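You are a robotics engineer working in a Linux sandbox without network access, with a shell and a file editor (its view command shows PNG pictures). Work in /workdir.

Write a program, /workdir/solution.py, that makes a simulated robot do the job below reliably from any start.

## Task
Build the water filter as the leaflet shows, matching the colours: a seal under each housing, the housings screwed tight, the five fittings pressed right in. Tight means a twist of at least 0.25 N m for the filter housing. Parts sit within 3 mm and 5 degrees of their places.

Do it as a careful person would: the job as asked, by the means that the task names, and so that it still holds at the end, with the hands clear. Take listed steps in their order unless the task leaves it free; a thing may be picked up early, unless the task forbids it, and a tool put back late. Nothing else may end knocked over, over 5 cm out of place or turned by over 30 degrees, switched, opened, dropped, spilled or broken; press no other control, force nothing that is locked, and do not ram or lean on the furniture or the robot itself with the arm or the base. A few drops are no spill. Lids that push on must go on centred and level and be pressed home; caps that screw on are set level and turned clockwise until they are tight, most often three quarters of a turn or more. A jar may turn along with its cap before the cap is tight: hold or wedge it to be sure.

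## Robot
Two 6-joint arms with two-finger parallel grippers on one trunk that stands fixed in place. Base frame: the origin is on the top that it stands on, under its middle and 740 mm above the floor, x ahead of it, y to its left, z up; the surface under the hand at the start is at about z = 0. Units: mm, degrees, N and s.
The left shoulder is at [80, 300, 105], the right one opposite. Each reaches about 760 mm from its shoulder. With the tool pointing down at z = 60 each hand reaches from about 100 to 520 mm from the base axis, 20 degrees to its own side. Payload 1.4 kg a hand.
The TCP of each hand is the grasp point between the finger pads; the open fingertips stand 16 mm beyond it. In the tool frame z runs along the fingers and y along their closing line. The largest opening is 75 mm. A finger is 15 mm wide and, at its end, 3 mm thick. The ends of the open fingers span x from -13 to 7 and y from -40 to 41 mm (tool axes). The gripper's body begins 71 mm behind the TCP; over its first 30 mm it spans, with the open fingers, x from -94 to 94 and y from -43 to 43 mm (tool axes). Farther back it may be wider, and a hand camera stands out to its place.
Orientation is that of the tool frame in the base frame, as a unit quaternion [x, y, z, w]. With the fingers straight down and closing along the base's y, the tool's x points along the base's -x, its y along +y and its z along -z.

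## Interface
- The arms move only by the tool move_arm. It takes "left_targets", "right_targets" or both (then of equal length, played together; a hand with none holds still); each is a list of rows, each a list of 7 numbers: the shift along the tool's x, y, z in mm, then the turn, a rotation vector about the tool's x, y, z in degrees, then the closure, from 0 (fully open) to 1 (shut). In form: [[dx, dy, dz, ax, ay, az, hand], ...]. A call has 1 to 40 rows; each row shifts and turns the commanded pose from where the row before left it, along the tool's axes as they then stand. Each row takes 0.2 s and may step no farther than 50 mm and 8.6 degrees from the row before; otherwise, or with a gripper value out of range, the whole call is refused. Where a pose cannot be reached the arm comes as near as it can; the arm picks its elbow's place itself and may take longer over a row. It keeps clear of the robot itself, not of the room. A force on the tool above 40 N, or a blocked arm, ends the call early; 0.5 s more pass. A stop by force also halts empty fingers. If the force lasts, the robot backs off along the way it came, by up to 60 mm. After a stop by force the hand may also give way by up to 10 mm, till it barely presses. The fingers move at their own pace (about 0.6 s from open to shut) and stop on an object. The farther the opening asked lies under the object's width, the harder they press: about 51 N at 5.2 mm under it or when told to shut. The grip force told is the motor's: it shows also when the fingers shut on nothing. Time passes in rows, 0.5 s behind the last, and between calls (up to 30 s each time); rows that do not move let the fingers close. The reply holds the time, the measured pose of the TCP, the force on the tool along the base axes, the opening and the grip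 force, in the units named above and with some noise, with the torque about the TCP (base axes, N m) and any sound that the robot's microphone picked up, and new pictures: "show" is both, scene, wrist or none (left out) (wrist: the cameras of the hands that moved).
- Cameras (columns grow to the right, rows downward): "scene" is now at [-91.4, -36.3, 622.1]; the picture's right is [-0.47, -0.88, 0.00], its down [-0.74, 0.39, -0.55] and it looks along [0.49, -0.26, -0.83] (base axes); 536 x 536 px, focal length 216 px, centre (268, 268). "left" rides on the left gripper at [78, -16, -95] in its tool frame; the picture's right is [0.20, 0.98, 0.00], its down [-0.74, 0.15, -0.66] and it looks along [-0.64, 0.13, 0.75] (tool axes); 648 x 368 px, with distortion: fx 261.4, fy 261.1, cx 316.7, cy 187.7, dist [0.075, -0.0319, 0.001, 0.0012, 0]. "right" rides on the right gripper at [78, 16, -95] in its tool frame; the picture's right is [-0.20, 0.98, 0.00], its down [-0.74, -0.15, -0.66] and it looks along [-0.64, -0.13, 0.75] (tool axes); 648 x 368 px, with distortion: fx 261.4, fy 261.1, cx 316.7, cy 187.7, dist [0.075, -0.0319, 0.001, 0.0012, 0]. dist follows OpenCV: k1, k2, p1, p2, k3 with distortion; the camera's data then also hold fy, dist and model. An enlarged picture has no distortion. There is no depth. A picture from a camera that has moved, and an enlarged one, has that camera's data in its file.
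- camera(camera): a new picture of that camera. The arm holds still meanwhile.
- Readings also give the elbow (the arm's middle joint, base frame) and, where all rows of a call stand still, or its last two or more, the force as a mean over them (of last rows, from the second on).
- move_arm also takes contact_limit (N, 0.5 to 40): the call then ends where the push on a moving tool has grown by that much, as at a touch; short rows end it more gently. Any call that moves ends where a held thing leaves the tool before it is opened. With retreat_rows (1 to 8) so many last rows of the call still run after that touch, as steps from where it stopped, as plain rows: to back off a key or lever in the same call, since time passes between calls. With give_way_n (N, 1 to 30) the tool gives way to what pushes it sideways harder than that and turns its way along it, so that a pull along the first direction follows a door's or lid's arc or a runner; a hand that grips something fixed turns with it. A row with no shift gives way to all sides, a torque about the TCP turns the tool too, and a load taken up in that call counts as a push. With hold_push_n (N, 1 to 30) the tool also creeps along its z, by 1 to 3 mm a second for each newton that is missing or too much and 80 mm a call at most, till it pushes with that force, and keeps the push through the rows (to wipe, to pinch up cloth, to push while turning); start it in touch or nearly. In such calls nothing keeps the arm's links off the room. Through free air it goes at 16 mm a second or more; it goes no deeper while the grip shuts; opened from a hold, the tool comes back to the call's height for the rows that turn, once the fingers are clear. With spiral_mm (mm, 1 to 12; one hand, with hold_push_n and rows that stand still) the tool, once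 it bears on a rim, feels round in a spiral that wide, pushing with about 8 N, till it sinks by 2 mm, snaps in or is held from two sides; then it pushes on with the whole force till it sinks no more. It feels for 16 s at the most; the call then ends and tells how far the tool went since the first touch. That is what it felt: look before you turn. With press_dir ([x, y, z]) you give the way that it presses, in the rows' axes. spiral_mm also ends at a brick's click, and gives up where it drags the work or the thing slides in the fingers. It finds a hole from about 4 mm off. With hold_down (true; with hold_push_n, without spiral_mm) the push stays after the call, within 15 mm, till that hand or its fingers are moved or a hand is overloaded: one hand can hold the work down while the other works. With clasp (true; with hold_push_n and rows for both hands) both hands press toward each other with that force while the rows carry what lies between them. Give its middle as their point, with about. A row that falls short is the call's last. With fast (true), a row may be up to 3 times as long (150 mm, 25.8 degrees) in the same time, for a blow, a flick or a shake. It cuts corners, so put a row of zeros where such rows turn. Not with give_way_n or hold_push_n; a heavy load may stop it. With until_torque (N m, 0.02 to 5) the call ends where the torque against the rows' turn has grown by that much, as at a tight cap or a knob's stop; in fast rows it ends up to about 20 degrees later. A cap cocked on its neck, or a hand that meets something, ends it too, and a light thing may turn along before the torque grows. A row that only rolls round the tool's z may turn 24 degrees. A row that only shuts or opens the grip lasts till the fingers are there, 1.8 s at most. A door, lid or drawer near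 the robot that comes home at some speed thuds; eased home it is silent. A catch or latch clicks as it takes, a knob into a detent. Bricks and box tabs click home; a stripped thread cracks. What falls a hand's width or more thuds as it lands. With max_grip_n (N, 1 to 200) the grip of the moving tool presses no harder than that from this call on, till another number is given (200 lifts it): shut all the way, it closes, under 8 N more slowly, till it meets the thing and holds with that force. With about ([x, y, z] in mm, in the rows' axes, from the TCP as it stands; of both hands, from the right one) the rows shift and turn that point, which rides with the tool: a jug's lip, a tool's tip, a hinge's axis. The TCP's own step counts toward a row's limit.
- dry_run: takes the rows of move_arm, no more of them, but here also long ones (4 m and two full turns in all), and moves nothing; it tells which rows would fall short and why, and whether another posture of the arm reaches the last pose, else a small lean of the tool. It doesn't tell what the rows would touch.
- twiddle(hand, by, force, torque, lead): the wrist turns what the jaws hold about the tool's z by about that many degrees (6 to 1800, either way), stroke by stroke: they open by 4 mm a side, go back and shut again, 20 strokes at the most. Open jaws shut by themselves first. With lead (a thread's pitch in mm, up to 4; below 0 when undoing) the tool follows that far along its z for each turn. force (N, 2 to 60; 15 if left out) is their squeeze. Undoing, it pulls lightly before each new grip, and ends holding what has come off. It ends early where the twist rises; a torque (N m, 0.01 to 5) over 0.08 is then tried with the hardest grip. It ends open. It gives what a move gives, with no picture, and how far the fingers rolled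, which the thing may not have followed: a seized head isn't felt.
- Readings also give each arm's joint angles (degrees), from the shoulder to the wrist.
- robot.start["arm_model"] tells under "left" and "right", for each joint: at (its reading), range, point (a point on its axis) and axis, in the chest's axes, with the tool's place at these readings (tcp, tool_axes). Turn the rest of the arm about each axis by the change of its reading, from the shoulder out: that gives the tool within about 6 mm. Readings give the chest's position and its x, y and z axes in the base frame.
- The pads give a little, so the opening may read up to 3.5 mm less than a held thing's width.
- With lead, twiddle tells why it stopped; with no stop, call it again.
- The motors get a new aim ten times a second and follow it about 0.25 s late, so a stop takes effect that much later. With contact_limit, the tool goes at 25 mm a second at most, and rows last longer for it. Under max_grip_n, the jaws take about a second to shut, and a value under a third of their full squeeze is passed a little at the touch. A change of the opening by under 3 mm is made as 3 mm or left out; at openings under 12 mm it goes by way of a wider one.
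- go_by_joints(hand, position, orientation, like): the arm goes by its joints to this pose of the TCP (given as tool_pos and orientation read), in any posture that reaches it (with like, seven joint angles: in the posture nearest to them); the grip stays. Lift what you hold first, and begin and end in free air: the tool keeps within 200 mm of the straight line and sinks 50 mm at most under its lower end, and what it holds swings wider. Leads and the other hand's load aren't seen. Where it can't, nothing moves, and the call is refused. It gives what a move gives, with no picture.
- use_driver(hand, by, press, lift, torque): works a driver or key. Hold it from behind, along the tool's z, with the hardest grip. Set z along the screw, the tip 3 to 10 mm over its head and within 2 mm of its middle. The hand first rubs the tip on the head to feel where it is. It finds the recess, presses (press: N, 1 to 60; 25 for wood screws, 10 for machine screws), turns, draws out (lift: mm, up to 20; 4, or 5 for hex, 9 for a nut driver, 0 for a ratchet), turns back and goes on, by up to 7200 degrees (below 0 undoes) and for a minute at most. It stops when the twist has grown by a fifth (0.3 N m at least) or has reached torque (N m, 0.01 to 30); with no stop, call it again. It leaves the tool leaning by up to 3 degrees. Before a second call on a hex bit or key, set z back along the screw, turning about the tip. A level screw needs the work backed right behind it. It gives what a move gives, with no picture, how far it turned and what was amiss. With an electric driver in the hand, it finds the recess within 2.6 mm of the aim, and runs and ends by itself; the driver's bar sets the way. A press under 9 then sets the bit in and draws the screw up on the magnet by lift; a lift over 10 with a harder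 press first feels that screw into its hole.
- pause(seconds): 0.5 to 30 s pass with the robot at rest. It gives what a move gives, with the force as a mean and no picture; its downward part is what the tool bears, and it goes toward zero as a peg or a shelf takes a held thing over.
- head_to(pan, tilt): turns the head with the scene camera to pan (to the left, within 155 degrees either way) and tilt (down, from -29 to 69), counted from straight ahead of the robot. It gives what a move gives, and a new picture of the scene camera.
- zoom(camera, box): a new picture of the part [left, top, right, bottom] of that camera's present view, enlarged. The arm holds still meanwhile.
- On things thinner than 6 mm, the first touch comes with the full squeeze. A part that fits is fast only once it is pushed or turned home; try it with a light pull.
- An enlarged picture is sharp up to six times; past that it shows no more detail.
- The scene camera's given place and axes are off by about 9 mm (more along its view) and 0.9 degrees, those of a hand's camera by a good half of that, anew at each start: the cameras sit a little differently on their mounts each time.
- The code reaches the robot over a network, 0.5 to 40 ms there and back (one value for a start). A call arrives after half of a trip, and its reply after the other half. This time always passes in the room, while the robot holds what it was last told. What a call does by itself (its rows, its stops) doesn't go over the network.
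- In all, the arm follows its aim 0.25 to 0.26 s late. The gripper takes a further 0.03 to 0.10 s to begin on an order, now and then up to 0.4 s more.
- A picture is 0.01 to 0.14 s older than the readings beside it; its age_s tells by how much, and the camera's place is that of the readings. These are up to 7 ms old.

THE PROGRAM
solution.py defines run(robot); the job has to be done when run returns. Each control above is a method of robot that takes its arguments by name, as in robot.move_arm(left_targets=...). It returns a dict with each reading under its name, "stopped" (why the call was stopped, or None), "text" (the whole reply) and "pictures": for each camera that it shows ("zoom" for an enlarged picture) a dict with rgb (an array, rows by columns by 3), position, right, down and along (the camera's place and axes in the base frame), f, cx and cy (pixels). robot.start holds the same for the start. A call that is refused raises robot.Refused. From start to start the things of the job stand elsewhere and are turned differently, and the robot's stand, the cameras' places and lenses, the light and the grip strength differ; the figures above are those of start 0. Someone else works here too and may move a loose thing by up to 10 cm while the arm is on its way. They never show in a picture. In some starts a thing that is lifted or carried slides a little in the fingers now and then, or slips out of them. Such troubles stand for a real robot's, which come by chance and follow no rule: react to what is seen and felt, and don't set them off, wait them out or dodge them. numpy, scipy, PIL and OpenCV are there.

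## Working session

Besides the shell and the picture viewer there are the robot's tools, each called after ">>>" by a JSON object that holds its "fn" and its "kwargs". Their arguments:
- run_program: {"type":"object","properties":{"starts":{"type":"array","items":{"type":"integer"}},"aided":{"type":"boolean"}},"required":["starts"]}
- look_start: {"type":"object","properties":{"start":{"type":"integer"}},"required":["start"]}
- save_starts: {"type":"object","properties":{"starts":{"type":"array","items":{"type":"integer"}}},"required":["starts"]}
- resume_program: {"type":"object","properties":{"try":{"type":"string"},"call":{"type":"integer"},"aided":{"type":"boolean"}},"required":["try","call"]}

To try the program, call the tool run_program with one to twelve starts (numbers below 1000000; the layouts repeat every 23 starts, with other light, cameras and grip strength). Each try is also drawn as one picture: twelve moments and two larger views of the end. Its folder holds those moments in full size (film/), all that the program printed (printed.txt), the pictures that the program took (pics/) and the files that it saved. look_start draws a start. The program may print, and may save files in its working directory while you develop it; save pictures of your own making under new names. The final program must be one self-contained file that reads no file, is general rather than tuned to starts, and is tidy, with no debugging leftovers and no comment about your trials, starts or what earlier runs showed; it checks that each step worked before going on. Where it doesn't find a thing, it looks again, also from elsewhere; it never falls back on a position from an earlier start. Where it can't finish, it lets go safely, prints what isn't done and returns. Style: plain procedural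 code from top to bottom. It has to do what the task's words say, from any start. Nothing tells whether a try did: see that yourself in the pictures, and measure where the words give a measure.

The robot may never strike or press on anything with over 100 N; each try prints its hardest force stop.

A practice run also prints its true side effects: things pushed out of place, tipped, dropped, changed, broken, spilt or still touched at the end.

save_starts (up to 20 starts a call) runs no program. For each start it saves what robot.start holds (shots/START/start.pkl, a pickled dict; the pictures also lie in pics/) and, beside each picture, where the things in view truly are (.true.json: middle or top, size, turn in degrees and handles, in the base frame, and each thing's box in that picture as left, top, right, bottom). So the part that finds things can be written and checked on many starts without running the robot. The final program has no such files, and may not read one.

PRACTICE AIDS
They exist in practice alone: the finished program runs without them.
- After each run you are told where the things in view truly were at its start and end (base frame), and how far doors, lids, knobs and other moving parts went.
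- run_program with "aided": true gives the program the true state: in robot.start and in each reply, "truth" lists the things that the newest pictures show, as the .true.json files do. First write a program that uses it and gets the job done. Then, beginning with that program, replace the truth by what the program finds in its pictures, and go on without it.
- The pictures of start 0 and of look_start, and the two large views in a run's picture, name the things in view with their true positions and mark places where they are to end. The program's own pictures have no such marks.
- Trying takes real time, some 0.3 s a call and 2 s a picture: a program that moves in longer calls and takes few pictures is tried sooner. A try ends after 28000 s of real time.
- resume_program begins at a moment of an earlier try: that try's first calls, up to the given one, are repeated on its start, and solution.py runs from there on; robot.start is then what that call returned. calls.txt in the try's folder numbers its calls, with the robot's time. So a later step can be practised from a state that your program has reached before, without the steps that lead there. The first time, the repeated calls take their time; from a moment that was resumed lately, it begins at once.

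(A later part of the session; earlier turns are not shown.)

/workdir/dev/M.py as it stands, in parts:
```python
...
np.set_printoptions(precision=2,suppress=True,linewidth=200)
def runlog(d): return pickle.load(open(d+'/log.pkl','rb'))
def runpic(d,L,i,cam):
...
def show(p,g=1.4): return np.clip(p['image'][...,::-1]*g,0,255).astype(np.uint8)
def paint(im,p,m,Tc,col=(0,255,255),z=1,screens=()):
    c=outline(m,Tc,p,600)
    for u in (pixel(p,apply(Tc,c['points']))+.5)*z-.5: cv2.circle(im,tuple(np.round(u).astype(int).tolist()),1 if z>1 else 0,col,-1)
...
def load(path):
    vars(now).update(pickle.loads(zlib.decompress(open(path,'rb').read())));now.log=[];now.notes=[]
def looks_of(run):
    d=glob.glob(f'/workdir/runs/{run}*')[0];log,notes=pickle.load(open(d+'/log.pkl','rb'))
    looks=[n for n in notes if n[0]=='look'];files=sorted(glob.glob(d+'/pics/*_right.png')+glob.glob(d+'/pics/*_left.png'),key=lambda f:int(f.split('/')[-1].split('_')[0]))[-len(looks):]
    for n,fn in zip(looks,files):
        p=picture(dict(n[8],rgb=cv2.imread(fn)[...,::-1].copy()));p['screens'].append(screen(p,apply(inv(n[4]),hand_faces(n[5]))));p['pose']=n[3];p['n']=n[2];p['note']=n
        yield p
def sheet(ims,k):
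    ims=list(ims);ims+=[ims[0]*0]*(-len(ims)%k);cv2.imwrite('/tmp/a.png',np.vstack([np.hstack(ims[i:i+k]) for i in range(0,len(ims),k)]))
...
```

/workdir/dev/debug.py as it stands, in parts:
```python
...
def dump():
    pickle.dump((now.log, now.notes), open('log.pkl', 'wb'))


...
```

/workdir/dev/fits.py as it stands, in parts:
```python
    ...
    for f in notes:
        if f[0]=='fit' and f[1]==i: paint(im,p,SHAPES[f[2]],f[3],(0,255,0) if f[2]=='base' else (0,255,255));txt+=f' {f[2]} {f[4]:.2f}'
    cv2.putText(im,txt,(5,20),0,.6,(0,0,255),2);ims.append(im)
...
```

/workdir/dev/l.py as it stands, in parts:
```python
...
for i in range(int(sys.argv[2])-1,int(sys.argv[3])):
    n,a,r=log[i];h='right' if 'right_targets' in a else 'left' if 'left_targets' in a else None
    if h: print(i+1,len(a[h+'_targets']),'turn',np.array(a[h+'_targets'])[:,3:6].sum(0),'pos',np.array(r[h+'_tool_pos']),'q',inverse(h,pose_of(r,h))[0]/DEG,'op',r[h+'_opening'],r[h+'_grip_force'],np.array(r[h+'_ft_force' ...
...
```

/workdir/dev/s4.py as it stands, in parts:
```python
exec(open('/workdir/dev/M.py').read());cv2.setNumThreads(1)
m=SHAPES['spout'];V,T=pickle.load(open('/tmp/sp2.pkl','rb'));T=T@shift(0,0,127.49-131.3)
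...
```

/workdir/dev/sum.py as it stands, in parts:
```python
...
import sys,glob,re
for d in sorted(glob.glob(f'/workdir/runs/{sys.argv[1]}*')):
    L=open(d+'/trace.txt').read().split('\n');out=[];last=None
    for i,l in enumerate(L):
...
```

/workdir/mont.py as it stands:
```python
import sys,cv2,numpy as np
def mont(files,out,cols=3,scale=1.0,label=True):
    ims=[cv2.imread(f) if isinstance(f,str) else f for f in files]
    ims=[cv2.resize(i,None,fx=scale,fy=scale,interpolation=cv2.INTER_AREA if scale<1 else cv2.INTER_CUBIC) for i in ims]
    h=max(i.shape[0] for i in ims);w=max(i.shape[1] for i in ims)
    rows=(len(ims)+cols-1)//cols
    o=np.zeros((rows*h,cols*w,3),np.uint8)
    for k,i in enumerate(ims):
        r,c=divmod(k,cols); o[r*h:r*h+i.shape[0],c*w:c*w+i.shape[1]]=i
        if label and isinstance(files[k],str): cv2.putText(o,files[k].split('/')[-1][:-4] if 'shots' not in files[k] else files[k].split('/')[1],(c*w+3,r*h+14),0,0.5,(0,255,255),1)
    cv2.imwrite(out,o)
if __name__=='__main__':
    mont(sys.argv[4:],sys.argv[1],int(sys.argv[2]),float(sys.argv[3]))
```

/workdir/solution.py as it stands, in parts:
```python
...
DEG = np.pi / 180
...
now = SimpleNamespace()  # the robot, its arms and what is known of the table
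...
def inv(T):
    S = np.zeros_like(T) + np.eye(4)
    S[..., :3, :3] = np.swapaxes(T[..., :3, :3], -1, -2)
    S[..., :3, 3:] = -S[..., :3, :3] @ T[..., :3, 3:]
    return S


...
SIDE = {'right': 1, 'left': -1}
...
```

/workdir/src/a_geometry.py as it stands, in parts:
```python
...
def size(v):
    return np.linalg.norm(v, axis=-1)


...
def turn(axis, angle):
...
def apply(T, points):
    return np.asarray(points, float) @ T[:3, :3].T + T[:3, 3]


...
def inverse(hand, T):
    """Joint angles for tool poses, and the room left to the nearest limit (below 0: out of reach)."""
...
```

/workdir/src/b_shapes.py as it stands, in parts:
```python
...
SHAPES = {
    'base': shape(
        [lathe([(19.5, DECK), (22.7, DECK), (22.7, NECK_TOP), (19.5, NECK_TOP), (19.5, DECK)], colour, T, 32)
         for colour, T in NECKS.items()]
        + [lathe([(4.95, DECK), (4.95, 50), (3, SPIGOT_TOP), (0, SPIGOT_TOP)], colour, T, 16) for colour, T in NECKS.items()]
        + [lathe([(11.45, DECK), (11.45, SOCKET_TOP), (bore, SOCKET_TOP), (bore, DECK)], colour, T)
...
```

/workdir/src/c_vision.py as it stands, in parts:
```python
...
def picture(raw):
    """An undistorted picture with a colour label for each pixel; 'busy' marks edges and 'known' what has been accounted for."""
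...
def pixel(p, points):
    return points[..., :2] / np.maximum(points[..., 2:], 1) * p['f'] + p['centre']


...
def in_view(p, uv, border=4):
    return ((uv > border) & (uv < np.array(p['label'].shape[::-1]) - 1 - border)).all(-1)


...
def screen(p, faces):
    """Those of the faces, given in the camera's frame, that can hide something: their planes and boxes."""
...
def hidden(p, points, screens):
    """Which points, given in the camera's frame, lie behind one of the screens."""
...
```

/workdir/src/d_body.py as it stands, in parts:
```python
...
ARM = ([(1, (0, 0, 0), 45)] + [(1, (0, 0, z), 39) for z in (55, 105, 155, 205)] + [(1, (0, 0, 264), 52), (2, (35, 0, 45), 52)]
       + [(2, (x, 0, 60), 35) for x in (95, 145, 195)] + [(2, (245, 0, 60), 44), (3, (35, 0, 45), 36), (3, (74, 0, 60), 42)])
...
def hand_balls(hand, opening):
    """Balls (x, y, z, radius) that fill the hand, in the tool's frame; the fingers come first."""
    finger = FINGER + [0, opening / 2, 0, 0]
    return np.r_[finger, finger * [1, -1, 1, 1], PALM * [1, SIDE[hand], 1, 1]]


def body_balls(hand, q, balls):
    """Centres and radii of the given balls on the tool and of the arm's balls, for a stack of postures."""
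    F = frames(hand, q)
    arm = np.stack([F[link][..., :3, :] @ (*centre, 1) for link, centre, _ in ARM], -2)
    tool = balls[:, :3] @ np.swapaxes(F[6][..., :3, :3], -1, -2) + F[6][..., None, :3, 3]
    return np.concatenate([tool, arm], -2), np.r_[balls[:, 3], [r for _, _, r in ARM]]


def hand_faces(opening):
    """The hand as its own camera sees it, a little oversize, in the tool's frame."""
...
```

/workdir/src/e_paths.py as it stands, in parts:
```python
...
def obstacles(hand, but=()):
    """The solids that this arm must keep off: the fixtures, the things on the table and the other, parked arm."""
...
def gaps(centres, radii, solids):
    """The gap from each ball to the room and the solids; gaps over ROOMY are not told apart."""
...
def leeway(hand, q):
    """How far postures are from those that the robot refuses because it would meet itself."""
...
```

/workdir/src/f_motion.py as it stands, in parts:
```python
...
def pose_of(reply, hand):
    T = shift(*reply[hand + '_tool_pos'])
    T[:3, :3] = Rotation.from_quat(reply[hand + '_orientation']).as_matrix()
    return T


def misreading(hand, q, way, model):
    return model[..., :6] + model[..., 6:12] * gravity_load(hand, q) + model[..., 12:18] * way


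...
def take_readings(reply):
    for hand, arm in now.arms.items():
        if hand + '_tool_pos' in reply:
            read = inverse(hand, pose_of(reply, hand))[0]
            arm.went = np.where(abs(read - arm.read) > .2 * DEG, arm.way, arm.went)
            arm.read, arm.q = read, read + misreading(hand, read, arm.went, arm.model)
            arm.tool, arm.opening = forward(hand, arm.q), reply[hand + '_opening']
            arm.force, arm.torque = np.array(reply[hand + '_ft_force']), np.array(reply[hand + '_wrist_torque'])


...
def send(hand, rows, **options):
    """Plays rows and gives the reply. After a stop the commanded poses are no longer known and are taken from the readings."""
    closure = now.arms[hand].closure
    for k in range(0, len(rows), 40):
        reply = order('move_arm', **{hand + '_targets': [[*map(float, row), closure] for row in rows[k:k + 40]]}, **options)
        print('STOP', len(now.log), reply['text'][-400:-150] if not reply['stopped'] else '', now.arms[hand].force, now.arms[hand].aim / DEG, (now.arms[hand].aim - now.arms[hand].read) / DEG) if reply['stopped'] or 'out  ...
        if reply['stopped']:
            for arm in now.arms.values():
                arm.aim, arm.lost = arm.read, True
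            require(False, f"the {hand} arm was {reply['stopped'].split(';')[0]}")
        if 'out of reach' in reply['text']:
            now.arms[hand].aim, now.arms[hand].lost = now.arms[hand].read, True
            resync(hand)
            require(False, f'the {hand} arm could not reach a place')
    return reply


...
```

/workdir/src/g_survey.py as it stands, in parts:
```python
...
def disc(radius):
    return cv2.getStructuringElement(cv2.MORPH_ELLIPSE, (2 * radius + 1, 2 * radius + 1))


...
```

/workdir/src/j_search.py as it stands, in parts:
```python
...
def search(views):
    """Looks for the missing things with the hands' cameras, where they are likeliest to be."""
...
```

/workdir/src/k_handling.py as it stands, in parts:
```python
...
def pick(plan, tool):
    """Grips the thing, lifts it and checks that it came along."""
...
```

```bash
cd /workdir; cat > dev/stops.py <<'E'
exec(open('/workdir/dev/M.py').read())
def state_before(d,n):
    fs=[f for f in sorted(glob.glob(d+'/state_*.pkl'),key=lambda f:int(f.split('_')[-1][:-4]))]
    load([f for f in fs if int(f.split('_')[-1][:-4])<=n][-1] if int(fs[0].split('_')[-1][:-4])<=n else fs[0])
for d in sorted(glob.glob(f'/workdir/runs/{sys.argv[1]}*')):
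    log,notes=pickle.load(open(d+'/log.pkl','rb'));L=open(d+'/trace.txt').read()
    for i,l in enumerate(log):
        if l and l[2].get('stopped') and 'left the tool' not in l[2]['stopped'] or l and 'out of reach' in l[2]['text']:
            state_before(d,i);h='left' if 'left_targets' in l[1] else 'right';a=now.arms[h]
            q=inverse(h,pose_of(l[2],h))[0];qt=q+misreading(h,q,0*q,a.model)
            c,r=body_balls(h,qt,hand_balls(h,l[2][h+'_opening']));g=gaps(c[None],r,obstacles(h))[0];k=len(r)-len(ARM)
            import re;m=re.search(rf'   at {i+1} (.*)',L)
            print(d[-2:],i+1,h,(l[2]['stopped'] or 'reach')[7:70],len(l[1][h+'_targets']),'q',(q/DEG).round(),'F',np.round(l[2][h+'_ft_force']),f'leeway {leeway(h,qt[None])[0]:.0f} gap hand {g[:k].min():.0f} arm {g[k+2:].min():.0f}',m and m.group(1).replace("'",'')[-45:])
E
python dev/stops.py 043
```

```text
23 451 right  1 q [ 8.  5.  8. 76. -4. 40.] F [-1. -1. -0.] leeway 146 gap hand 6 arm 26 None
23 714 left  in row 21 (left hand): the arm was blocked; the commanded pose 21 q [-76.  48. -23.   5.   9.  -6.] F [1. 0. 1.] leeway 45 gap hand 7 arm 26 [insert, drive, send]
25 570 left  22 q [-91.  32.  19.  54.  68.  77.] F [2. 2. 1.] leeway 11 gap hand 26 arm 26 None
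25 1023 left  in row 22 (left hand): the arm was blocked; the commanded pose 22 q [-76.  64. -52.  19.  12.  -6.] F [-2. 13. -1.] leeway 55 gap hand -2 arm 26 [complete, press, push_home, drive, send]
25 1032 left  in row 22 (left hand): the arm was blocked; the commanded pose 22 q [-76.  64. -52.  19.  12.  -6.] F [-3. 12.  1.] leeway 56 gap hand -2 arm 26 [complete, press, push_home, drive, send]
25 1043 left  in row 23 (left hand): the arm was blocked; the commanded pose 23 q [-76.  64. -53.  19.  12.  -6.] F [-3. 12.  1.] leeway 58 gap hand -3 arm 26 [complete, press, push_home, drive, send]
25 1053 left  in row 22 (left hand): the arm was blocked; the commanded pose 22 q [-76.  64. -53.  20.  12.  -6.] F [-4. 13.  0.] leeway 57 gap hand -3 arm 26 [complete, press, push_home, drive, send]
25 1064 left  in row 22 (left hand): the arm was blocked; the commanded pose 22 q [-76.  64. -52.  19.  12.  -6.] F [-3. 12. -0.] leeway 57 gap hand -3 arm 26 [complete, press, push_home, drive, send]
25 1075 left  in row 22 (left hand): the arm was blocked; the commanded pose 22 q [-76.  64. -52.  19.  12.  -6.] F [-3. 12.  1.] leeway 56 gap hand -3 arm 26 [complete, press, push_home, drive, send]
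25 1086 left  in row 22 (left hand): the arm was blocked; the commanded pose 22 q [-76.  64. -52.  19.  11.  -6.] F [-3. 12. -1.] leeway 57 gap hand -3 arm 26 [complete, press, push_home, drive, send]
25 1103 right  in row 4 (right hand): the force on the tool passed its limit  4 q [ -6. -18.  42.  63. -30.  85.] F [-1.  1.  5.] leeway 58 gap hand -1 arm 26 [complete, press, push_home, drive, send]
25 1115 left  in row 21 (left hand): the arm was blocked; the commanded pose 21 q [-76.  64. -52.  19.  12.  -6.] F [-2. 12.  0.] leeway 57 gap hand -3 arm 26 [complete, press, push_home, drive, send]
27 794 left  in row 7 (left hand): the arm was blocked; the commanded pose  7 q [-49.  55. -43.  49. -58.  54.] F [-0. -0.  1.] leeway 177 gap hand 8 arm 26 [insert, push_home, drive, send]
31 27 right  in row 12 (right hand): the arm was blocked; the commanded pos 18 q [ 41. -32.  33.  70.   4.  71.] F [ 0.  1. -0.] leeway 79 gap hand 26 arm 6 [travel, drive, send]
34 171 right  in row 22 (right hand): the arm was blocked (forearm on someth 22 q [ 29. -42.  48.  50.  -5.  14.] F [ 0. -0. -1.] leeway 15 gap hand 26 arm 8 [insert, drive, send]
```

```bash
cd /workdir; cat >> dev/M.py <<'E'
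def states(d): return sorted(glob.glob(d+'/state_*.pkl'),key=lambda f:int(f.split('_')[-1][:-4]))
def state_before(d,n):
    fs=states(d);ok=[f for f in fs if int(f.split('_')[-1][:-4])<=n];load(ok[-1] if ok else fs[0]);return (ok or fs)[-1 if ok else 0]
E
cat > /tmp/t.py <<'E'
exec(open('/workdir/dev/M.py').read())
for s,i in ((31,26),(34,170)):
    d=f'runs/043_start{s}';log,notes=pickle.load(open(d+'/log.pkl','rb'));state_before(d,i);h='right';a=now.arms[h];l=log[i]
    q=inverse(h,pose_of(l[2],h))[0];qt=q+misreading(h,q,0*q,a.model)
    c,r=body_balls(h,qt,hand_balls(h,75));g=gaps(c[None],r,obstacles(h))[0];k=len(r)-len(ARM)
    print(s,now.wall,a.model[:6]/DEG,l[2]['right_elbow'],l[2]['text'][-420:]);print(np.c_[c[k:],r[k:],g[k:]][4:10])
for d in sorted(glob.glob('runs/043*')):
    load(states(d)[0]);print(d[-2:],round(now.wall),end='; ')
E
python /tmp/t.py
```

```text
31 -436.0 [ 0.97  0.01 -0.21 -1.86 -0.64  1.94] [-30.0, -377.1, 330.1]  0.0, 122.8, 69.5, 85.6, 70.6]
right_elbow: [-30.0, -377.1, 330.1]
right joints allow a turn about the tool's z of: [40.0, -210.0]
the right forearm leant on something, up to 12 N
chest position: [0.1, -0.1, 105.1]
chest axes: [[1.0, 0.0, 0.0], [0.0, 1.0, 0.0], [0.0, 0.0, 1.0]]
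head pan, tilt: [-15.0, 56.0]
stops so far: 1
stopped in row 12 (right hand): the arm was blocked; the commanded pose is now the measured one
[[  -5.01 -357.78  279.88   39.     26.  ]
 [ -28.02 -378.23  330.21   52.      5.77]
 [  -1.11 -354.31  374.41   52.     26.  ]
 [  43.98 -314.23  388.05   35.     26.  ]
 [  81.35 -281.03  386.92   35.     26.  ]
 [ 118.71 -247.82  385.79   35.     26.  ]]
34 -440.0 [ 1.32  0.14 -0.97 -0.06 -2.28  1.62] [-77.1, -377.1, 301.1] allow a turn about the tool's z of: [110.0, -10.0]
the right forearm leant on something, up to 44 N
chest position: [-0.0, 0.1, 104.8]
chest axes: [[1.0, 0.0, 0.0], [0.0, 1.0, 0.0], [0.0, 0.0, 1.0]]
head pan, tilt: [-14.9, 56.0]
hardest press of base, trunk or arm so far: 43 N
stops so far: 1
stopped in row 22 (right hand): the arm was blocked (forearm on something outside); the commanded pose is now the measured one
[[ -40.65 -359.59  257.53   39.     26.  ]
 [ -74.57 -379.68  301.42   52.      8.32]
 [ -40.54 -359.53  342.48   52.     26.  ]
 [  12.16 -328.32  351.07   35.     26.  ]
 [  54.95 -302.99  345.8    35.     26.  ]
 [  97.73 -277.66  340.53   35.     26.  ]]
23 -644; 24 -452; 25 -652; 26 -508; 27 -456; 28 -548; 29 -444; 30 -444; 31 -436; 32 -492; 33 -636; 34 -440; 
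```

```bash
cd /workdir; cat > dev/leant.py <<'E'
exec(open('/workdir/dev/M.py').read())
import re
seen=set()
for d in sorted(glob.glob(f'/workdir/runs/{sys.argv[1]}*')):
    try: log,notes=pickle.load(open(d+'/log.pkl','rb'))
    except Exception: continue
    for i,l in enumerate(log):
        if not l: continue
        for line in l[2]['text'].split('\n'):
            key=re.sub(r'[-\d.]+','#',line)
            if not re.match(r'^(left|right)[_ ]|^chest|^head|^time|^stop',line) and key[:40] not in seen: seen.add(key[:40]);print('   NEW',d[-11:],i,line[:150])
        m=re.search(r'the (\w+) ([\w ]+) (leant|struck)[^\n]*',l[2]['text'])
        if m and states(d):
            state_before(d,i);h=m.group(1) if m.group(1) in SIDE else 'right';a=now.arms[h]
            q=inverse(h,pose_of(l[2],h))[0];qt=q+misreading(h,q,0*q,a.model)
            c,r=body_balls(h,qt,hand_balls(h,75));g=gaps(c[None],r,obstacles(h))[0];k=len(r)-len(ARM);j=g[k+2:].argmin()+2
            print(d[-11:],i+1,m.group(0),(q/DEG).round(),'ball',j,c[k+j].round(),f'gap {g[k+j]:.0f} wall {now.wall:.0f}')
E
python dev/leant.py 0
```

```text
   NEW /011_start0 3 taken
   NEW /011_start0 4 4.00 times; it has an f, cx and cy of its own
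   NEW /023_start1 137 heard: snap
   NEW /025_start1 120 the right forearm leant on something, up to 6 N
   NEW 029_start15 124 heard: thud
043_start31 27 the right forearm leant on something, up to 12 N [ 41. -32.  33.  70.   4.  71.] ball 5 [ -28. -378.  330.] gap 6 wall -436
   NEW 043_start34 170 hardest press of base, trunk or arm so far: 43 N
043_start34 171 the right forearm leant on something, up to 44 N [ 29. -42.  48.  50.  -5.  14.] ball 5 [ -75. -380.  301.] gap 8 wall -440
```

```bash
cd /workdir; cat > dev/tr.sh <<'E'
#!/bin/bash
# usage: tr.sh RUN from to [regex to drop]
awk -v a=$2 -v b=$3 '{ if ($1!="Setback:" && match($0,/ [0-9]+ /)) { n=substr($0,RSTART+1,RLENGTH-2)+0 } if (n>=a && n<=b) print }' /workdir/runs/$1*/trace.txt | grep -vE "^   at [0-9]+ \[.[a-z]|^  turn|^== .* held|${4:-XXXX}" | cut -c1-150 | sed 's/  */ /g'
E
chmod +x dev/tr.sh; dev/tr.sh 043_start28 309 345; echo; dev/tr.sh 043_start28 560 600; python dev/fits.py 043_start28 339 341 571 579
```

```text
 measured 309 0.47 base 0.64 [ 0.1 0.4 4.4 -0.3 0.4 108.7]
== 309 done housing cpu 115 t 702
PLAN 310 housing 5.7 right [135.1 2.9 28.8] relay [ 0.9 0. -0.3] [-65.8 0. 23.9] [ 0 0 -58]
 seen 313 housing 0.64 0.91 [132.6 6.8 27.4] [-2.5 3.9 -1.4] [ 0.8 -0.6 0. ]
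 at 316 [-0.9 0.5 1. ] [ 0.3 -0.3 1.1]
 grip 317 54.6 56 [-0.7 0.5 2.6] [ 0. -1.6 1.1]
 held 319 0.58 [ 0.8 -0.1 -3.2] 2.4 54.6
 LAY 319 7.3 [325.3 -29.9 28.4] [-0.9 0.4 0. ]
 held 321 0.54 [-0. 0.1 -0.2] 1.0 54.6
 seen 325 housing 0.75 0.83 [280.6 -7.4 28.8] [ 3.2 -0.1 0.4] [-0.9 0.4 -0. ]
PLAN 326 housing 3.3 right [280.6 -7.4 28.8] [-0.8 0. -0.6] [53.6 0. 45. ] [ 0 0 -68]
 seen 330 housing 0.76 0.93 [280.8 -6.3 28.4] [ 0.3 1.1 -0.4] [-0.9 0.4 -0. ]
PLAN 331 housing 5.8 right [280.8 -6.3 28.4] [-0.9 0. -0.5] [77.9 0. 45. ] [ 0 0 -58]
 seen 333 housing 0.82 0.95 [279.5 -5.1 28.5] [-1.4 1.2 0. ] [-0.9 0.4 -0. ]
 at 336 [ 0.6 -1. -1.6] [-3. 1. 4.3]
 grip 337 54.7 56 [-0.3 -0.3 0.4] [-2.3 -1.2 3.2]
 held 339 0.56 [ 0.5 -0.3 -0.6] 0.5 54.7
SEAT 339 housing 5.2 135
 held 341 0.42 [-7.2 -2.1 3.5] 5.8 54.7
Setback: the base is not to be seen
 held 342 0.47 [-2.1 -0.7 4.2] 3.8 54.7
Setback: the housing has to be brought in anew
 held 344 0.55 [-2.8 0.9 2.9] 1.1 54.7
SEAT 345 housing 4.9 90

 seen 561 housing 0.56 0.53 [327.6 41.7 29.1] [ 4. -1.9 0.8] [-0.9 -0.3 0. ]
 at 566 [ 1.7 -1.6 -0.2] [-1.7 -2.2 -0.6]
 grip 567 55.7 56 [0.1 0.5 0.8] [-0.9 -0.6 0.5]
 held 569 0.89 [ 0.1 -0.1 -0.5] 0.7 55.7
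SEAT 569 housing 0.0 315
 travel 570 9.0 [-1.4 -0.5 0.1]
 held 571 0.88 [ 0.1 0. -0.2] 0.6 55.7
 off 571 base 0.75 [0.3 0.4 0.2] [ 0.9 -5.8 101.4] [1.6 0.4] [-1.4 -0.5 0.1]
Setback: the housing has caught on the cartridge
 held 575 0.67 [-0. 0. 0.1] 5.5 55.7
Setback: the housing has to be brought in anew
 held 577 0.59 [-0.1 -0.1 0.1] 0.4 55.7
SEAT 578 housing 1.0 315
 held 580 0.62 [ 0. 0.1 -0.1] 0.3 55.7
 off 580 base 0.76 [0.3 0.1 0. ] [ -0.5 -3.5 105.4] [0.6 0.1] [ 0.2 -1.4 -0.4]
Setback: the housing has caught on the cartridge
 held 584 0.51 [-4.6 1. 7.9] 3.6 55.7
Setback: the housing has to be brought in anew
 held 586 0.63 [-0.2 0.2 0.4] 1.9 55.7
 LAY 587 4.0 [167.9 38.8 0. ] [0. 0. 1.]
 travel 588 8.7 [1. 0. 0.1]
 held 589 0.52 [-2.6 -2.1 1.3] 9.1 55.1
 seen 593 housing 0.76 0.97 [167.2 26.3 53.7] [ -0.7 -12.5 0.7] [-0. 0. -1.]
PLAN 594 housing 11.9 left [167.2 26.3 53.7] relay [0.9 0. 0.5] [-43.3 0. -25. ] [ 0 0 -63]
 travel 595 7.5 [ 0.2 1.2 -0.8]
 seen 598 housing 0.84 0.95 [168.4 24.6 52.4] [ 1.2 -1.8 -1.3] [-0. 0. -1.]
 at 600 [2.3 0.3 0.7] [-1.3 0.7 0.5]
```

View /tmp/a.png

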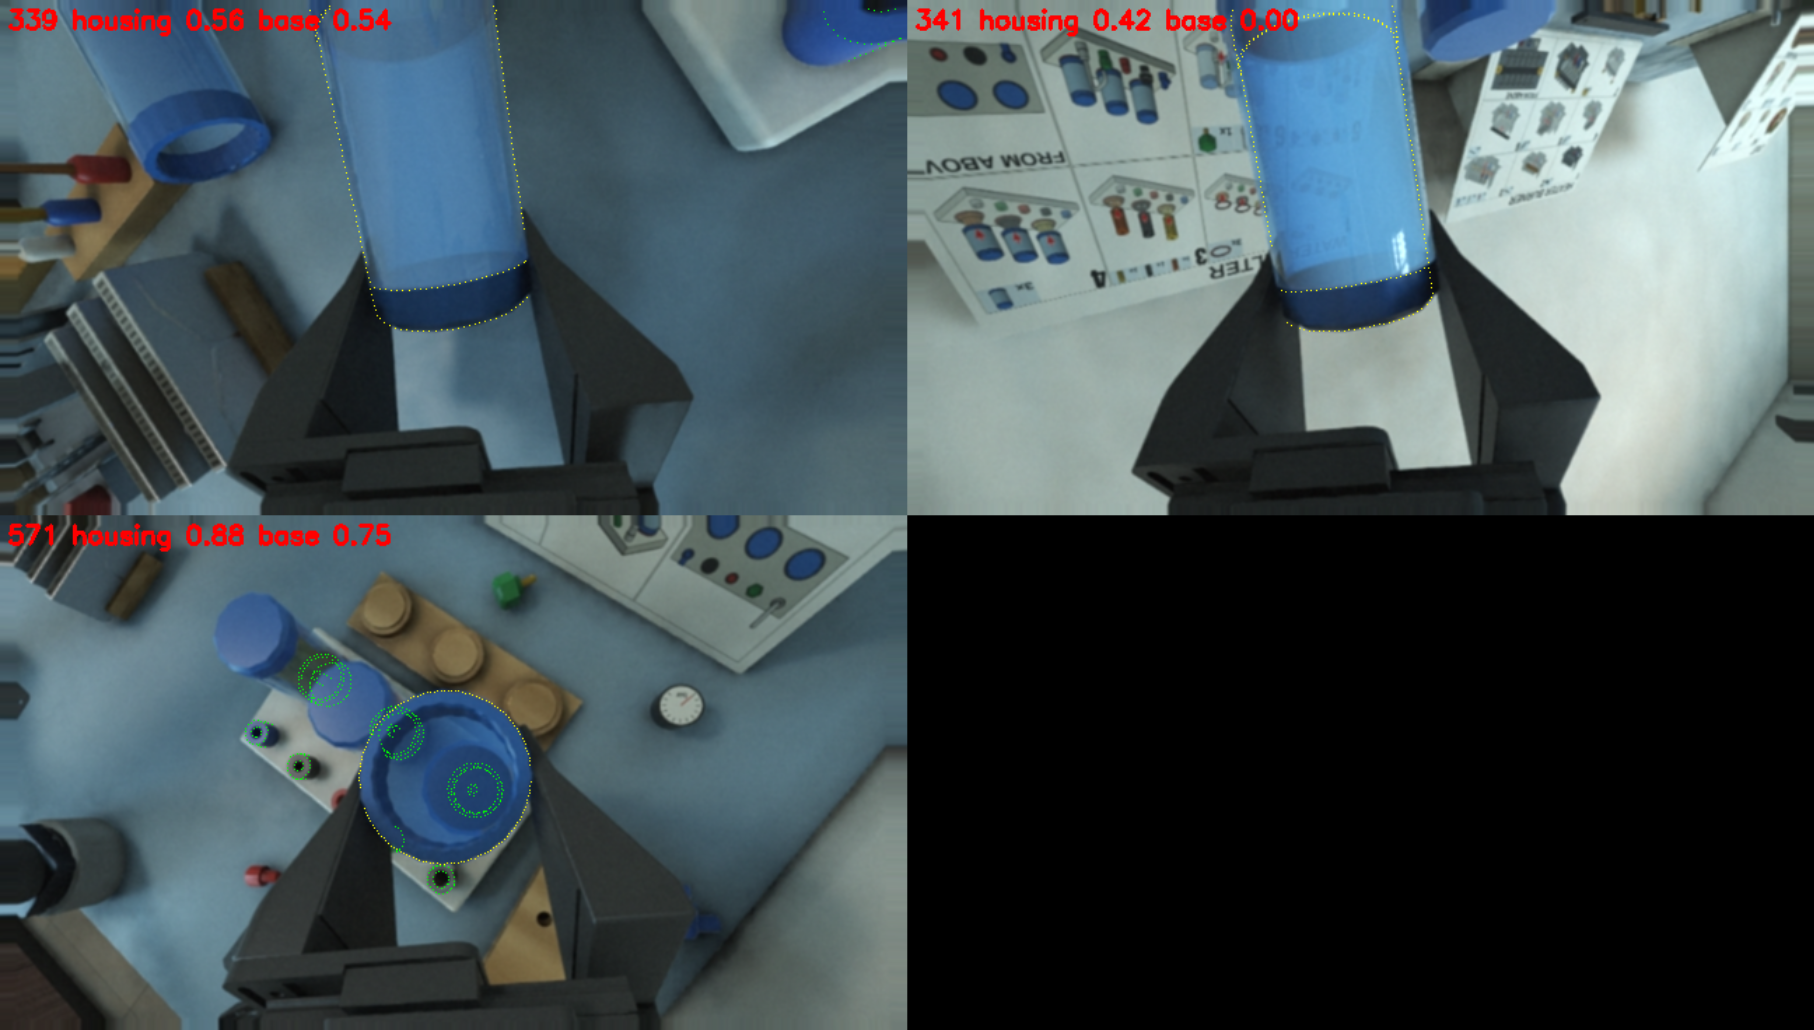

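```bash
cd /workdir; for s in 28:533:570 25:302:337 29:333:414 34:350:392 24:465:553; do IFS=: read a b c <<< $s; echo "-- $a"; grep "found housing" runs/043_start$a/trace.txt | head -3 | cut -c16-70 | tr '\n' ';'; echo; dev/tr.sh 043_start$a $b $c "held|travel| at |grip|anew|found"; done
```

```text
-- 28
 0.79 [143.8   1.5  28.8] [ 0.8 -0.6 -0. ]; 0.78 [276.4  -2.4  52.8] [0. 0. 1.]; 0.59 [409.4  82.9  28.3] [-1.   0.1  0. ];
 measured 533 0.52 base 0.72 [ -0.1 0.3 4.6 -0.3 0.1 107.9]
== 533 done housing cpu 183 t 1191
PLAN 534 housing 7.3 right [400.3 85.3 28.3] relay [ 1. 0. -0.2] [-35.5 0. 6.3] [ 0 0 -53]
 seen 537 housing 0.49 0.90 [404.4 84.9 29.6] [ 4.1 -0.4 1.3] [-1. 0.1 0. ]
PLAN 538 housing 4.8 right [404.4 84.9 29.6] [ 0.7 0. -0.7] [-63.6 0. 63.6] [ 0 0 -58]
 seen 540 housing 0.58 0.70 [400.6 84.8 29.1] [-3.8 -0.1 -0.5] [-1. 0.1 0. ]
PLAN 541 housing 7.6 left [400.6 84.8 29.1] relay [ 1. 0. -0.2] [-35.5 0. 6.3] [ 0 0 -53]
 seen 545 housing 0.61 0.93 [399.8 87.1 29.5] [-0.9 2.3 0.4] [-1. 0.1 0. ]
 LAY 550 6.7 [380.3 50.5 28.4] [-0.9 -0.3 0. ]
 seen 557 housing 0.62 0.92 [323.6 43.6 28.3] [-6.8 11. -0.1] [-0.9 -0.3 0. ]
PLAN 558 housing 2.6 right [323.6 43.6 28.3] [ 0.7 0. -0.7] [-63.6 0. 63.6] [ 0 0 -58]
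 seen 561 housing 0.56 0.53 [327.6 41.7 29.1] [ 4. -1.9 0.8] [-0.9 -0.3 0. ]
SEAT 569 housing 0.0 315
-- 25
 0.85 [282.4 -33.3  28.1] [ 1.  -0.2 -0. ]; 0.83 [488.6 -13.7  28.6] [ 1.   0.2 -0. ]; 0.75 [ 128.7 -131.2   28. ] [ 0.4 -0.9 -0. ];
 measured 302 0.57 base 0.53 [ -0.2 0.1 4.4 -0.2 0. -60.7]
== 302 done housing cpu 91 t 665
PLAN 303 housing 5.0 right [292.5 -36.4 28.1] relay [-1. 0. 0.] [70. 0. -0.] [ 0 0 -53]
 seen 306 housing 1.04 0.99 [291.5 -34.1 29.2] [-0.9 2.3 1.1] [ 1. -0.2 -0. ]
 LAY 312 5.0 [219.8 97.8 28.4] [-1. 0.1 0. ]
 seen 318 housing 0.94 0.87 [187.7 95.9 29.4] [20.9 -5.5 1. ] [-1. 0.1 -0. ]
PLAN 319 housing 1.0 right [187.7 95.9 29.4] [ 0.9 0. -0.5] [-77.9 0. 45. ] [ 0 0 -58]
 seen 324 housing 0.66 0.76 [191.1 96.1 29.9] [3.4 0.2 0.5] [-1. 0.1 -0. ]
SEAT 330 housing 0.0 240
 off 333 base 0.90 [0.9 0.5 0.3] [ -4.3 -0.2 101.7] [ 1.6 -0.6] [-0.4 2.1 1.9]
Setback: the housing has caught on the cartridge
-- 29
 0.74 [165.6  25.3  52.7] [0. 0. 1.]; 0.69 [307.3 149.1  27.9] [-0.5 -0.9  0. ]; 0.64 [486.4  96.   29.5] [-0.8 -0.6  0. ];
Setback: the base is not to be seen
SEAT 337 housing 0.4 285
Setback: the base is not to be seen
 LAY 343 4.6 [171.1 46.7 0. ] [0. 0. 1.]
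 seen 350 housing 0.80 0.98 [168.2 45.8 53.6] [-2.9 -0.9 0.6] [-0. -0. -1.]
PLAN 351 housing 6.0 left [475.3 110.6 29.5] relay [ 1. 0. -0.2] [-49.2 0. 8.7] [ 0 0 -53]
 seen 355 housing 0.87 0.93 [475.1 113.9 25.7] [-0.2 3.4 -3.8] [-0.8 -0.6 0. ]
 LAY 361 6.0 [514.7 128. 28.4] [-1. -0.2 0. ]
 seen 367 housing 0.86 0.93 [462.5 114. 25. ] [-0.3 -3.4 -3.4] [-1. -0.2 0. ]
PLAN 368 housing 2.0 left [462.5 114. 25. ] [ 0.9 0. -0.5] [-77.9 0. 45. ] [ 0 0 -58]
 seen 372 housing 0.63 0.87 [464. 114.6 25.3] [1.5 0.7 0.3] [-1. -0.2 -0. ]
SEAT 378 housing 0.0 285
Setback: the base is not to be seen
SEAT 385 housing 0.0 285
Setback: the base is not to be seen
 LAY 391 5.0 [532.1 170.1 0. ] [0. 0. 1.]
 seen 398 housing 0.86 0.96 [531.8 173. 49.6] [-0.3 2.9 -3.4] [ 0. -0. 1.]
PLAN 399 housing 4.0 left [531.8 173. 49.6] [-0.5 0. -0.9] [35. 0. 60.6] [ 0 0 -73]
 seen 403 housing 0.87 0.93 [534.4 173.9 50.7] [2.6 0.8 1.1] [ 0. -0. 1.]
SEAT 409 housing 0.6 30
 off 411 base 0.42 [ 1.5 0.3 -0.9] [-3.9 1.4 99.1] [ 1.3 -2.1] [0.8 1. 0.4]
Setback: the housing has caught on the cartridge
-- 34
 0.84 [369.3 126.7  28.1] [-0.3  0.9 -0. ]; 0.75 [262.4 157.8  52.8] [0. 0. 1.]; 0.62 [113.9  75.5  27.8] [-0.5 -0.9  0. ];
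 measured 350 0.54 base 0.63 [ -0. -0.5 4.6 0.4 0.1 -31.7]
== 350 done housing cpu 76 t 711
PLAN 351 housing 5.3 right [105. 76.7 27.8] relay [ 0.9 0. -0.3] [-65.8 0. 23.9] [ 0 0 -58]
 seen 354 housing 0.59 0.74 [103.3 76. 30.4] [-1.7 -0.7 2.6] [-0.4 -0.9 0. ]
 LAY 360 7.5 [274.9 127.8 28.4] [-1. -0.2 0. ]
 seen 366 housing 0.45 0.75 [223. 113. 32.9] [ 0.2 -5. 4.5] [-1. -0.2 0. ]
PLAN 367 housing 2.7 right [223. 113. 32.9] [-0.7 0. -0.7] [49.5 0. 49.5] [ 0 0 -73]
 seen 371 housing 0.88 0.93 [226.6 113.1 31. ] [ 3.6 0.1 -1.9] [-1. -0.2 0. ]
PLAN 372 housing 3.5 right [226.6 113.1 31. ] [-0.8 0. -0.6] [53.6 0. 45. ] [ 0 0 -68]
 seen 374 housing 0.87 0.94 [227.9 113.1 28.8] [ 1.3 0. -2.2] [-1. -0.2 0. ]
SEAT 380 housing 2.7 345
 off 382 base 0.39 [0.6 0.4 0.7] [ -2.5 -2.2 104.4] [1.6 0.5] [1.4 0.2 0.4]
Setback: the housing has caught on the cartridge
SEAT 389 housing 2.7 315
Setback: the base is not to be seen
-- 24
 0.79 [227.5 182.6  52.6] [0. 0. 1.]; 0.73 [269.8  65.8  28. ] [-1.   0.2 -0. ]; 0.69 [438.4 114.1  28.4] [-0.1 -1.  -0. ];
 measured 465 0.50 base 0.50 [ 0.3 0.3 3.5 -0. 0.4 159.3]
== 465 done housing cpu 92 t 998
PLAN 466 housing 5.2 right [452.7 114.8 28.4] relay [ 0.9 0. -0.5] [-60.6 0. 35. ] [ 0 0 -63]
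 seen 469 housing 0.75 0.84 [453.8 116. 27.1] [ 1.1 1.2 -1.2] [-0.1 -1. -0. ]
 LAY 477 4.4 [260.1 115.6 0. ] [0. 0. 1.]
 seen 483 housing 0.91 0.96 [261.2 114.7 53. ] [ 1.1 -0.9 0. ] [0. 0. 1.]
PLAN 484 housing 0.8 right [261.2 114.7 53. ] [ 0.5 0. -0.9] [-35. 0. 60.6] [ 0 0 -73]
 seen 488 housing 1.01 1.00 [259.8 115.3 52.1] [-1.5 0.6 -0.9] [ 0. -0. 1.]
SEAT 494 housing 0.5 345
 off 497 base 0.82 [ 0.8 -0.6 1.1] [ -6.6 9.5 102.6] [ 0.7 -1.9] [ 0.2 -1.2 0.3]
 off 502 base 0.78 [ 1.2 -1.1 0.2] [-2.1 2. 22.3] [ 0.9 -0.4] [-0.3 0.3 0.7]
 off 508 base 0.80 [ 0.4 -0.8 -1.4] [ 1.2 1.7 15.4] [ 0.3 -1.2] [-1.6 -1. 7.4]
 MISS 509 next [-0.2 -0.2 0. ]
 off 511 base 0.81 [ 0.9 -0.9 0.3] [-2.2 1. 21.3] [ 0.2 -0.3] [ 0.3 -0.1 -2.2]
 off 515 base 0.80 [ 0.4 -1.7 -1.1] [ 1.4 2.4 15.5] [-0.1 -0.3] [-1.5 -1.6 6.5]
 MISS 516 next [-0.2 -0.2 0. ]
 off 518 base 0.80 [ 0.6 -0.8 0.2] [-2.1 -0.2 20.8] [ 0.3 -0.4] [-0.8 0.3 -2.7]
 off 522 base 0.78 [-0. -1.1 -1.1] [ 2.7 1.4 15.7] [-0.6 -0.3] [ 1. -1.2 9.2]
 MISS 523 next [-0.2 -0.2 0. ]
 off 525 base 0.81 [0.1 0.7 0. ] [ 0. -1.3 22.6] [-0.1 0. ] [ 0.6 0.4 -2.4]
 off 530 base 0.81 [-0. -0.7 -1.1] [-0.2 2.6 15.4] [ 0.1 -1. ] [ 0.2 -2.7 10.1]
 MISS 531 next [-0.2 -0.2 0. ]
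 measured 535 0.06 base 0.84 [ -0. -0. 6.2 0. -0.1 -17. ]
 measured 537 0.08 base 0.80 [ -0.2 -0.1 -0.9 -0.1 0.1 -14.3]
 measured 539 0.08 base 0.80 [ -0. -0.2 6.6 -0.1 0. -14.7]
 measured 541 0.09 base 0.79 [ -0.2 -0.2 -0.5 -0.2 0. -14. ]
 seen 542 housing 0.38 0.49 [ 342. -304.7 28.5] [ 20.2 -98.2 -70.3] [-0.1 1. -0. ]
Setback: the housing does not sit right
Setback: the housing cannot be reached
Setback: the housing cannot be reached
```

```bash
cd /workdir; cat > dev/pick.py <<'E'
# usage: pick.py RUN:n,n RUN:n ... : hand pictures with fits from several runs
exec(open('/workdir/dev/M.py').read())
ims=[]
for a in sys.argv[1:]:
    run,ns=a.split(':');ns=[int(n) for n in ns.split(',')]
    d=glob.glob(f'/workdir/runs/{run}*')[0];log,notes=pickle.load(open(d+'/log.pkl','rb'))
    looks=[n for n in notes if n[0]=='look'];files=sorted(glob.glob(d+'/pics/*_right.png')+glob.glob(d+'/pics/*_left.png'),key=lambda f:int(f.split('/')[-1].split('_')[0]))[-len(looks):]
    for want in ns:
        n,fn=min(zip(looks,files),key=lambda x:abs(x[0][2]-want))
        h,i=n[1:3];p=picture(dict(n[8],rgb=cv2.imread(fn)[...,::-1].copy()))
        p['screens'].append(screen(p,apply(inv(n[4]),hand_faces(n[5]))))
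        im=show(p,1.25);txt=f'{run[-2:]}:{i}'
        for f in notes:
            if f[0]=='fit' and f[1]==i: paint(im,p,SHAPES[f[2]],f[3],(0,255,0) if f[2]=='base' else (0,255,255));txt+=f' {f[2]} {f[4]:.2f}'
        cv2.putText(im,txt,(5,20),0,.6,(0,0,255),2);ims.append(im)
sheet(ims,2 if len(ims)<5 else 3)
E
python dev/pick.py 043_start25:333 043_start29:411,378 043_start34:382 043_start24:497,530,535,541 043_start28:545
```

```text
(no output)
```

View /tmp/a.png

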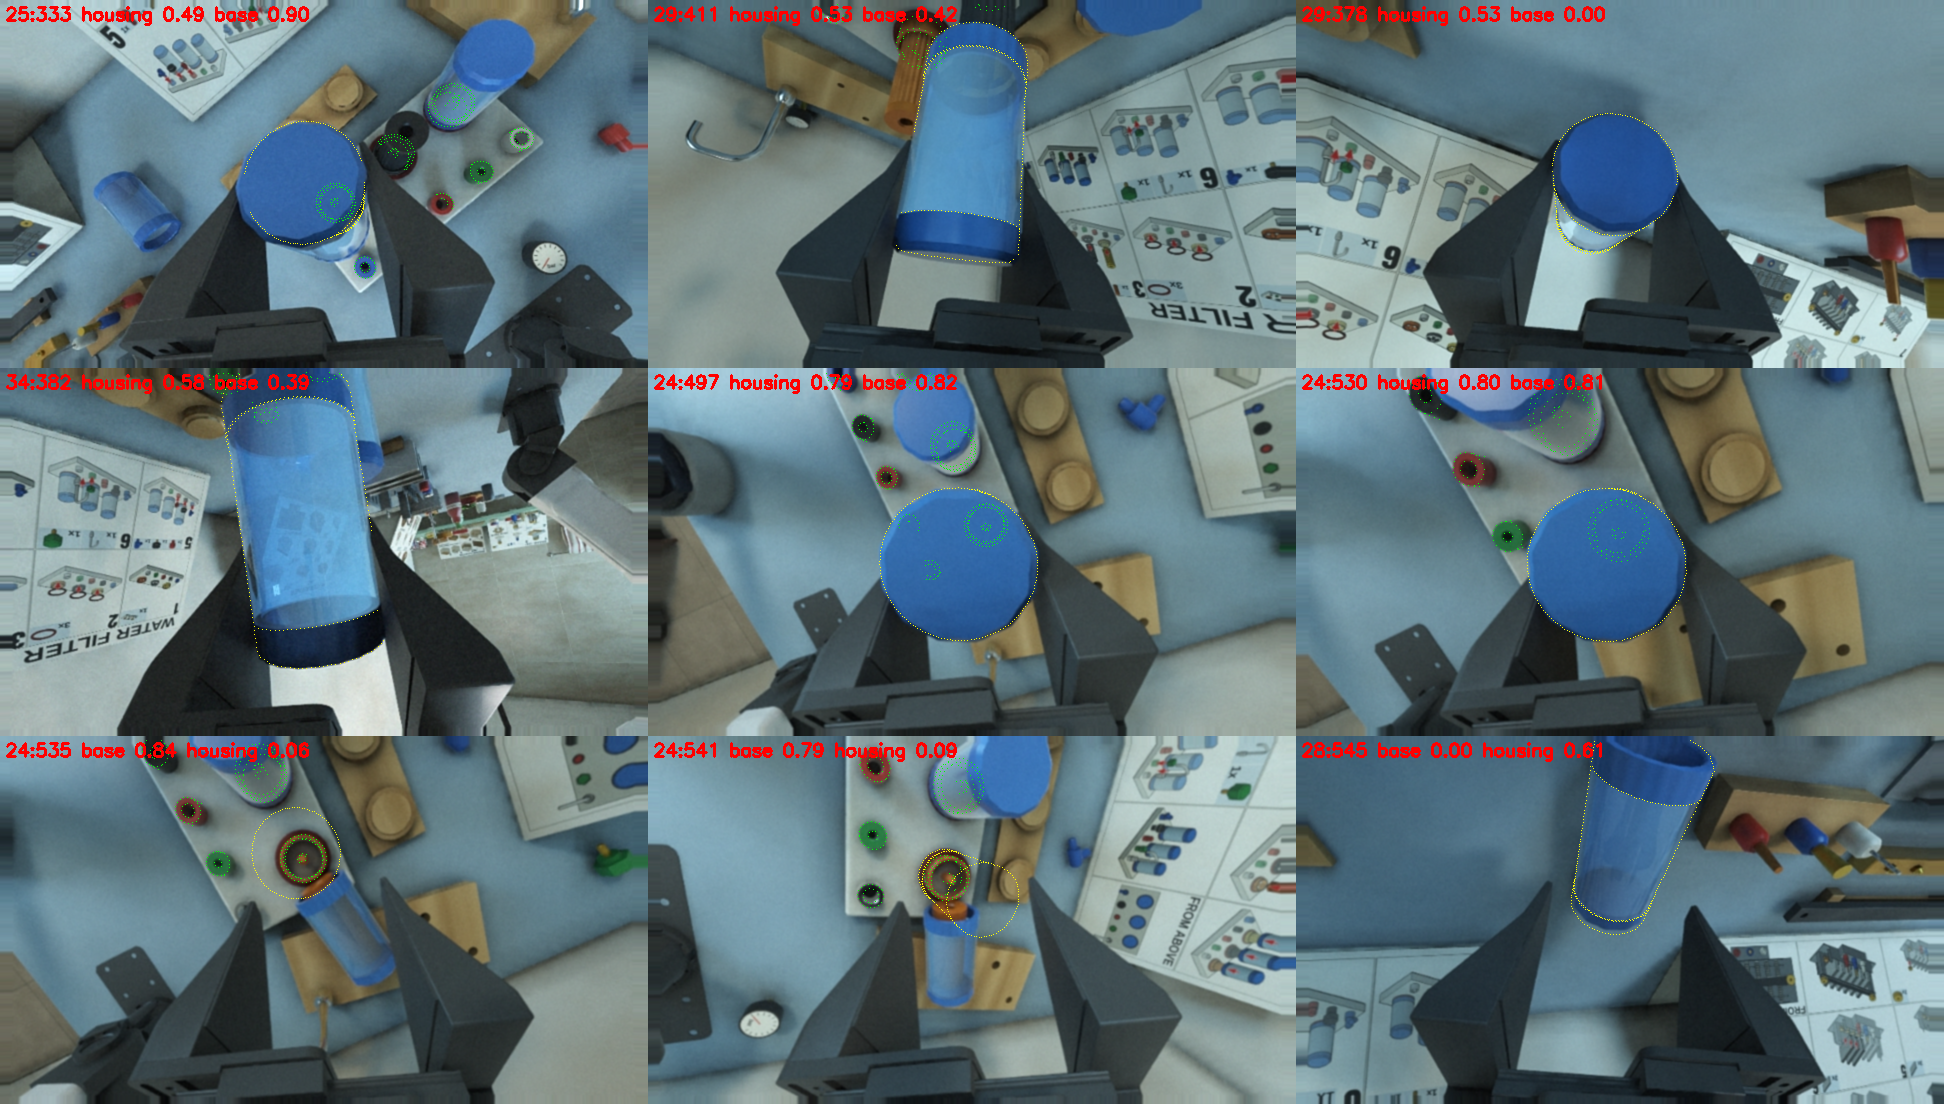

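```bash
cd /workdir; cat > /tmp/t.py <<'E'
exec(open('/workdir/dev/M.py').read())
rows=[]
for d in sorted(glob.glob('runs/043*')):
    run=d.split('/')[1];log,notes=pickle.load(open(d+'/log.pkl','rb'))
    fits={n[1]:n for n in notes if n[0]=='fit' and n[2]=='housing' and n[4]>.45}
    looks=[n for n in notes if n[0]=='look'];files=sorted(glob.glob(d+'/pics/*_right.png')+glob.glob(d+'/pics/*_left.png'),key=lambda f:int(f.split('/')[-1].split('_')[0]))[-len(looks):]
    last=None
    for n,fn in zip(looks,files):
        if n[2] not in fits: continue
        T=fits[n[2]][3]
        if last is not None and size(T[:3,3]-last[:3,3])<8: continue
        last=T
        p=picture(dict(n[8],rgb=cv2.imread(fn)[...,::-1].copy()));p['screens'].append(screen(p,apply(inv(n[4]),hand_faces(n[5]))))
        cam=inv(T)[:3,3]
        if 0<cam[2]<106: continue
        z=0 if cam[2]<0 else 106;cosv=abs(cam[2]-z)/size(cam-[0,0,z])
        a=np.arctan2(cam[1],cam[0]);g=np.mgrid[-32:32,-32:32].transpose(1,2,0)*1.
        pts=apply(T@turn(2,a),np.dstack([g,0*g[...,0]+z]));uv=pixel(p,pts)
        vis=in_view(p,uv)&~hidden(p,pts.reshape(-1,3),p['screens']).reshape(64,64)
        im=cv2.remap(p['image'],uv.astype('f'),None,cv2.INTER_LINEAR)
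        rows.append((run[-2:],n[2],z,cosv,p['f']/size(pts[32,32]),im,vis,(p['pose']@T if 0 else n[3]@T)[2,2]))
pickle.dump(rows,open('/tmp/ends.pkl','wb'));print(len(rows))
E
python /tmp/t.py; cat > /tmp/t2.py <<'E'
exec(open('/workdir/dev/M.py').read())
rows=pickle.load(open('/tmp/ends.pkl','rb'));g=np.mgrid[-32:32,-32:32].transpose(1,2,0)*1.;disc=size(g)<21
out=[]
for run,n,z,c,sc,im,vis,up in rows:
    ok=disc&vis
    if ok.sum()<.5*disc.sum() or c<.15: continue
    L=np.log(im[ok]+4);A=np.c_[g[ok],np.ones(ok.sum())];res=L-A@np.linalg.lstsq(A,L,rcond=None)[0];f=np.sqrt((res**2).sum(1).mean())
    t=np.clip(cv2.resize(im[...,::-1],(96,96))*1.3,0,255).astype(np.uint8)
    cv2.putText(t,f'{f:.3f}',(2,12),0,.42,(0,255,255) if z else (0,0,255),1);cv2.putText(t,f'{c:.1f} {run}:{n}',(2,92),0,.36,(255,255,255),1)
    out.append((f,t))
out.sort(key=lambda x:x[0]);print(len(out));sheet([t for f,t in out][-160:],20)
E
python /tmp/t2.py
```

```text
270
241
```

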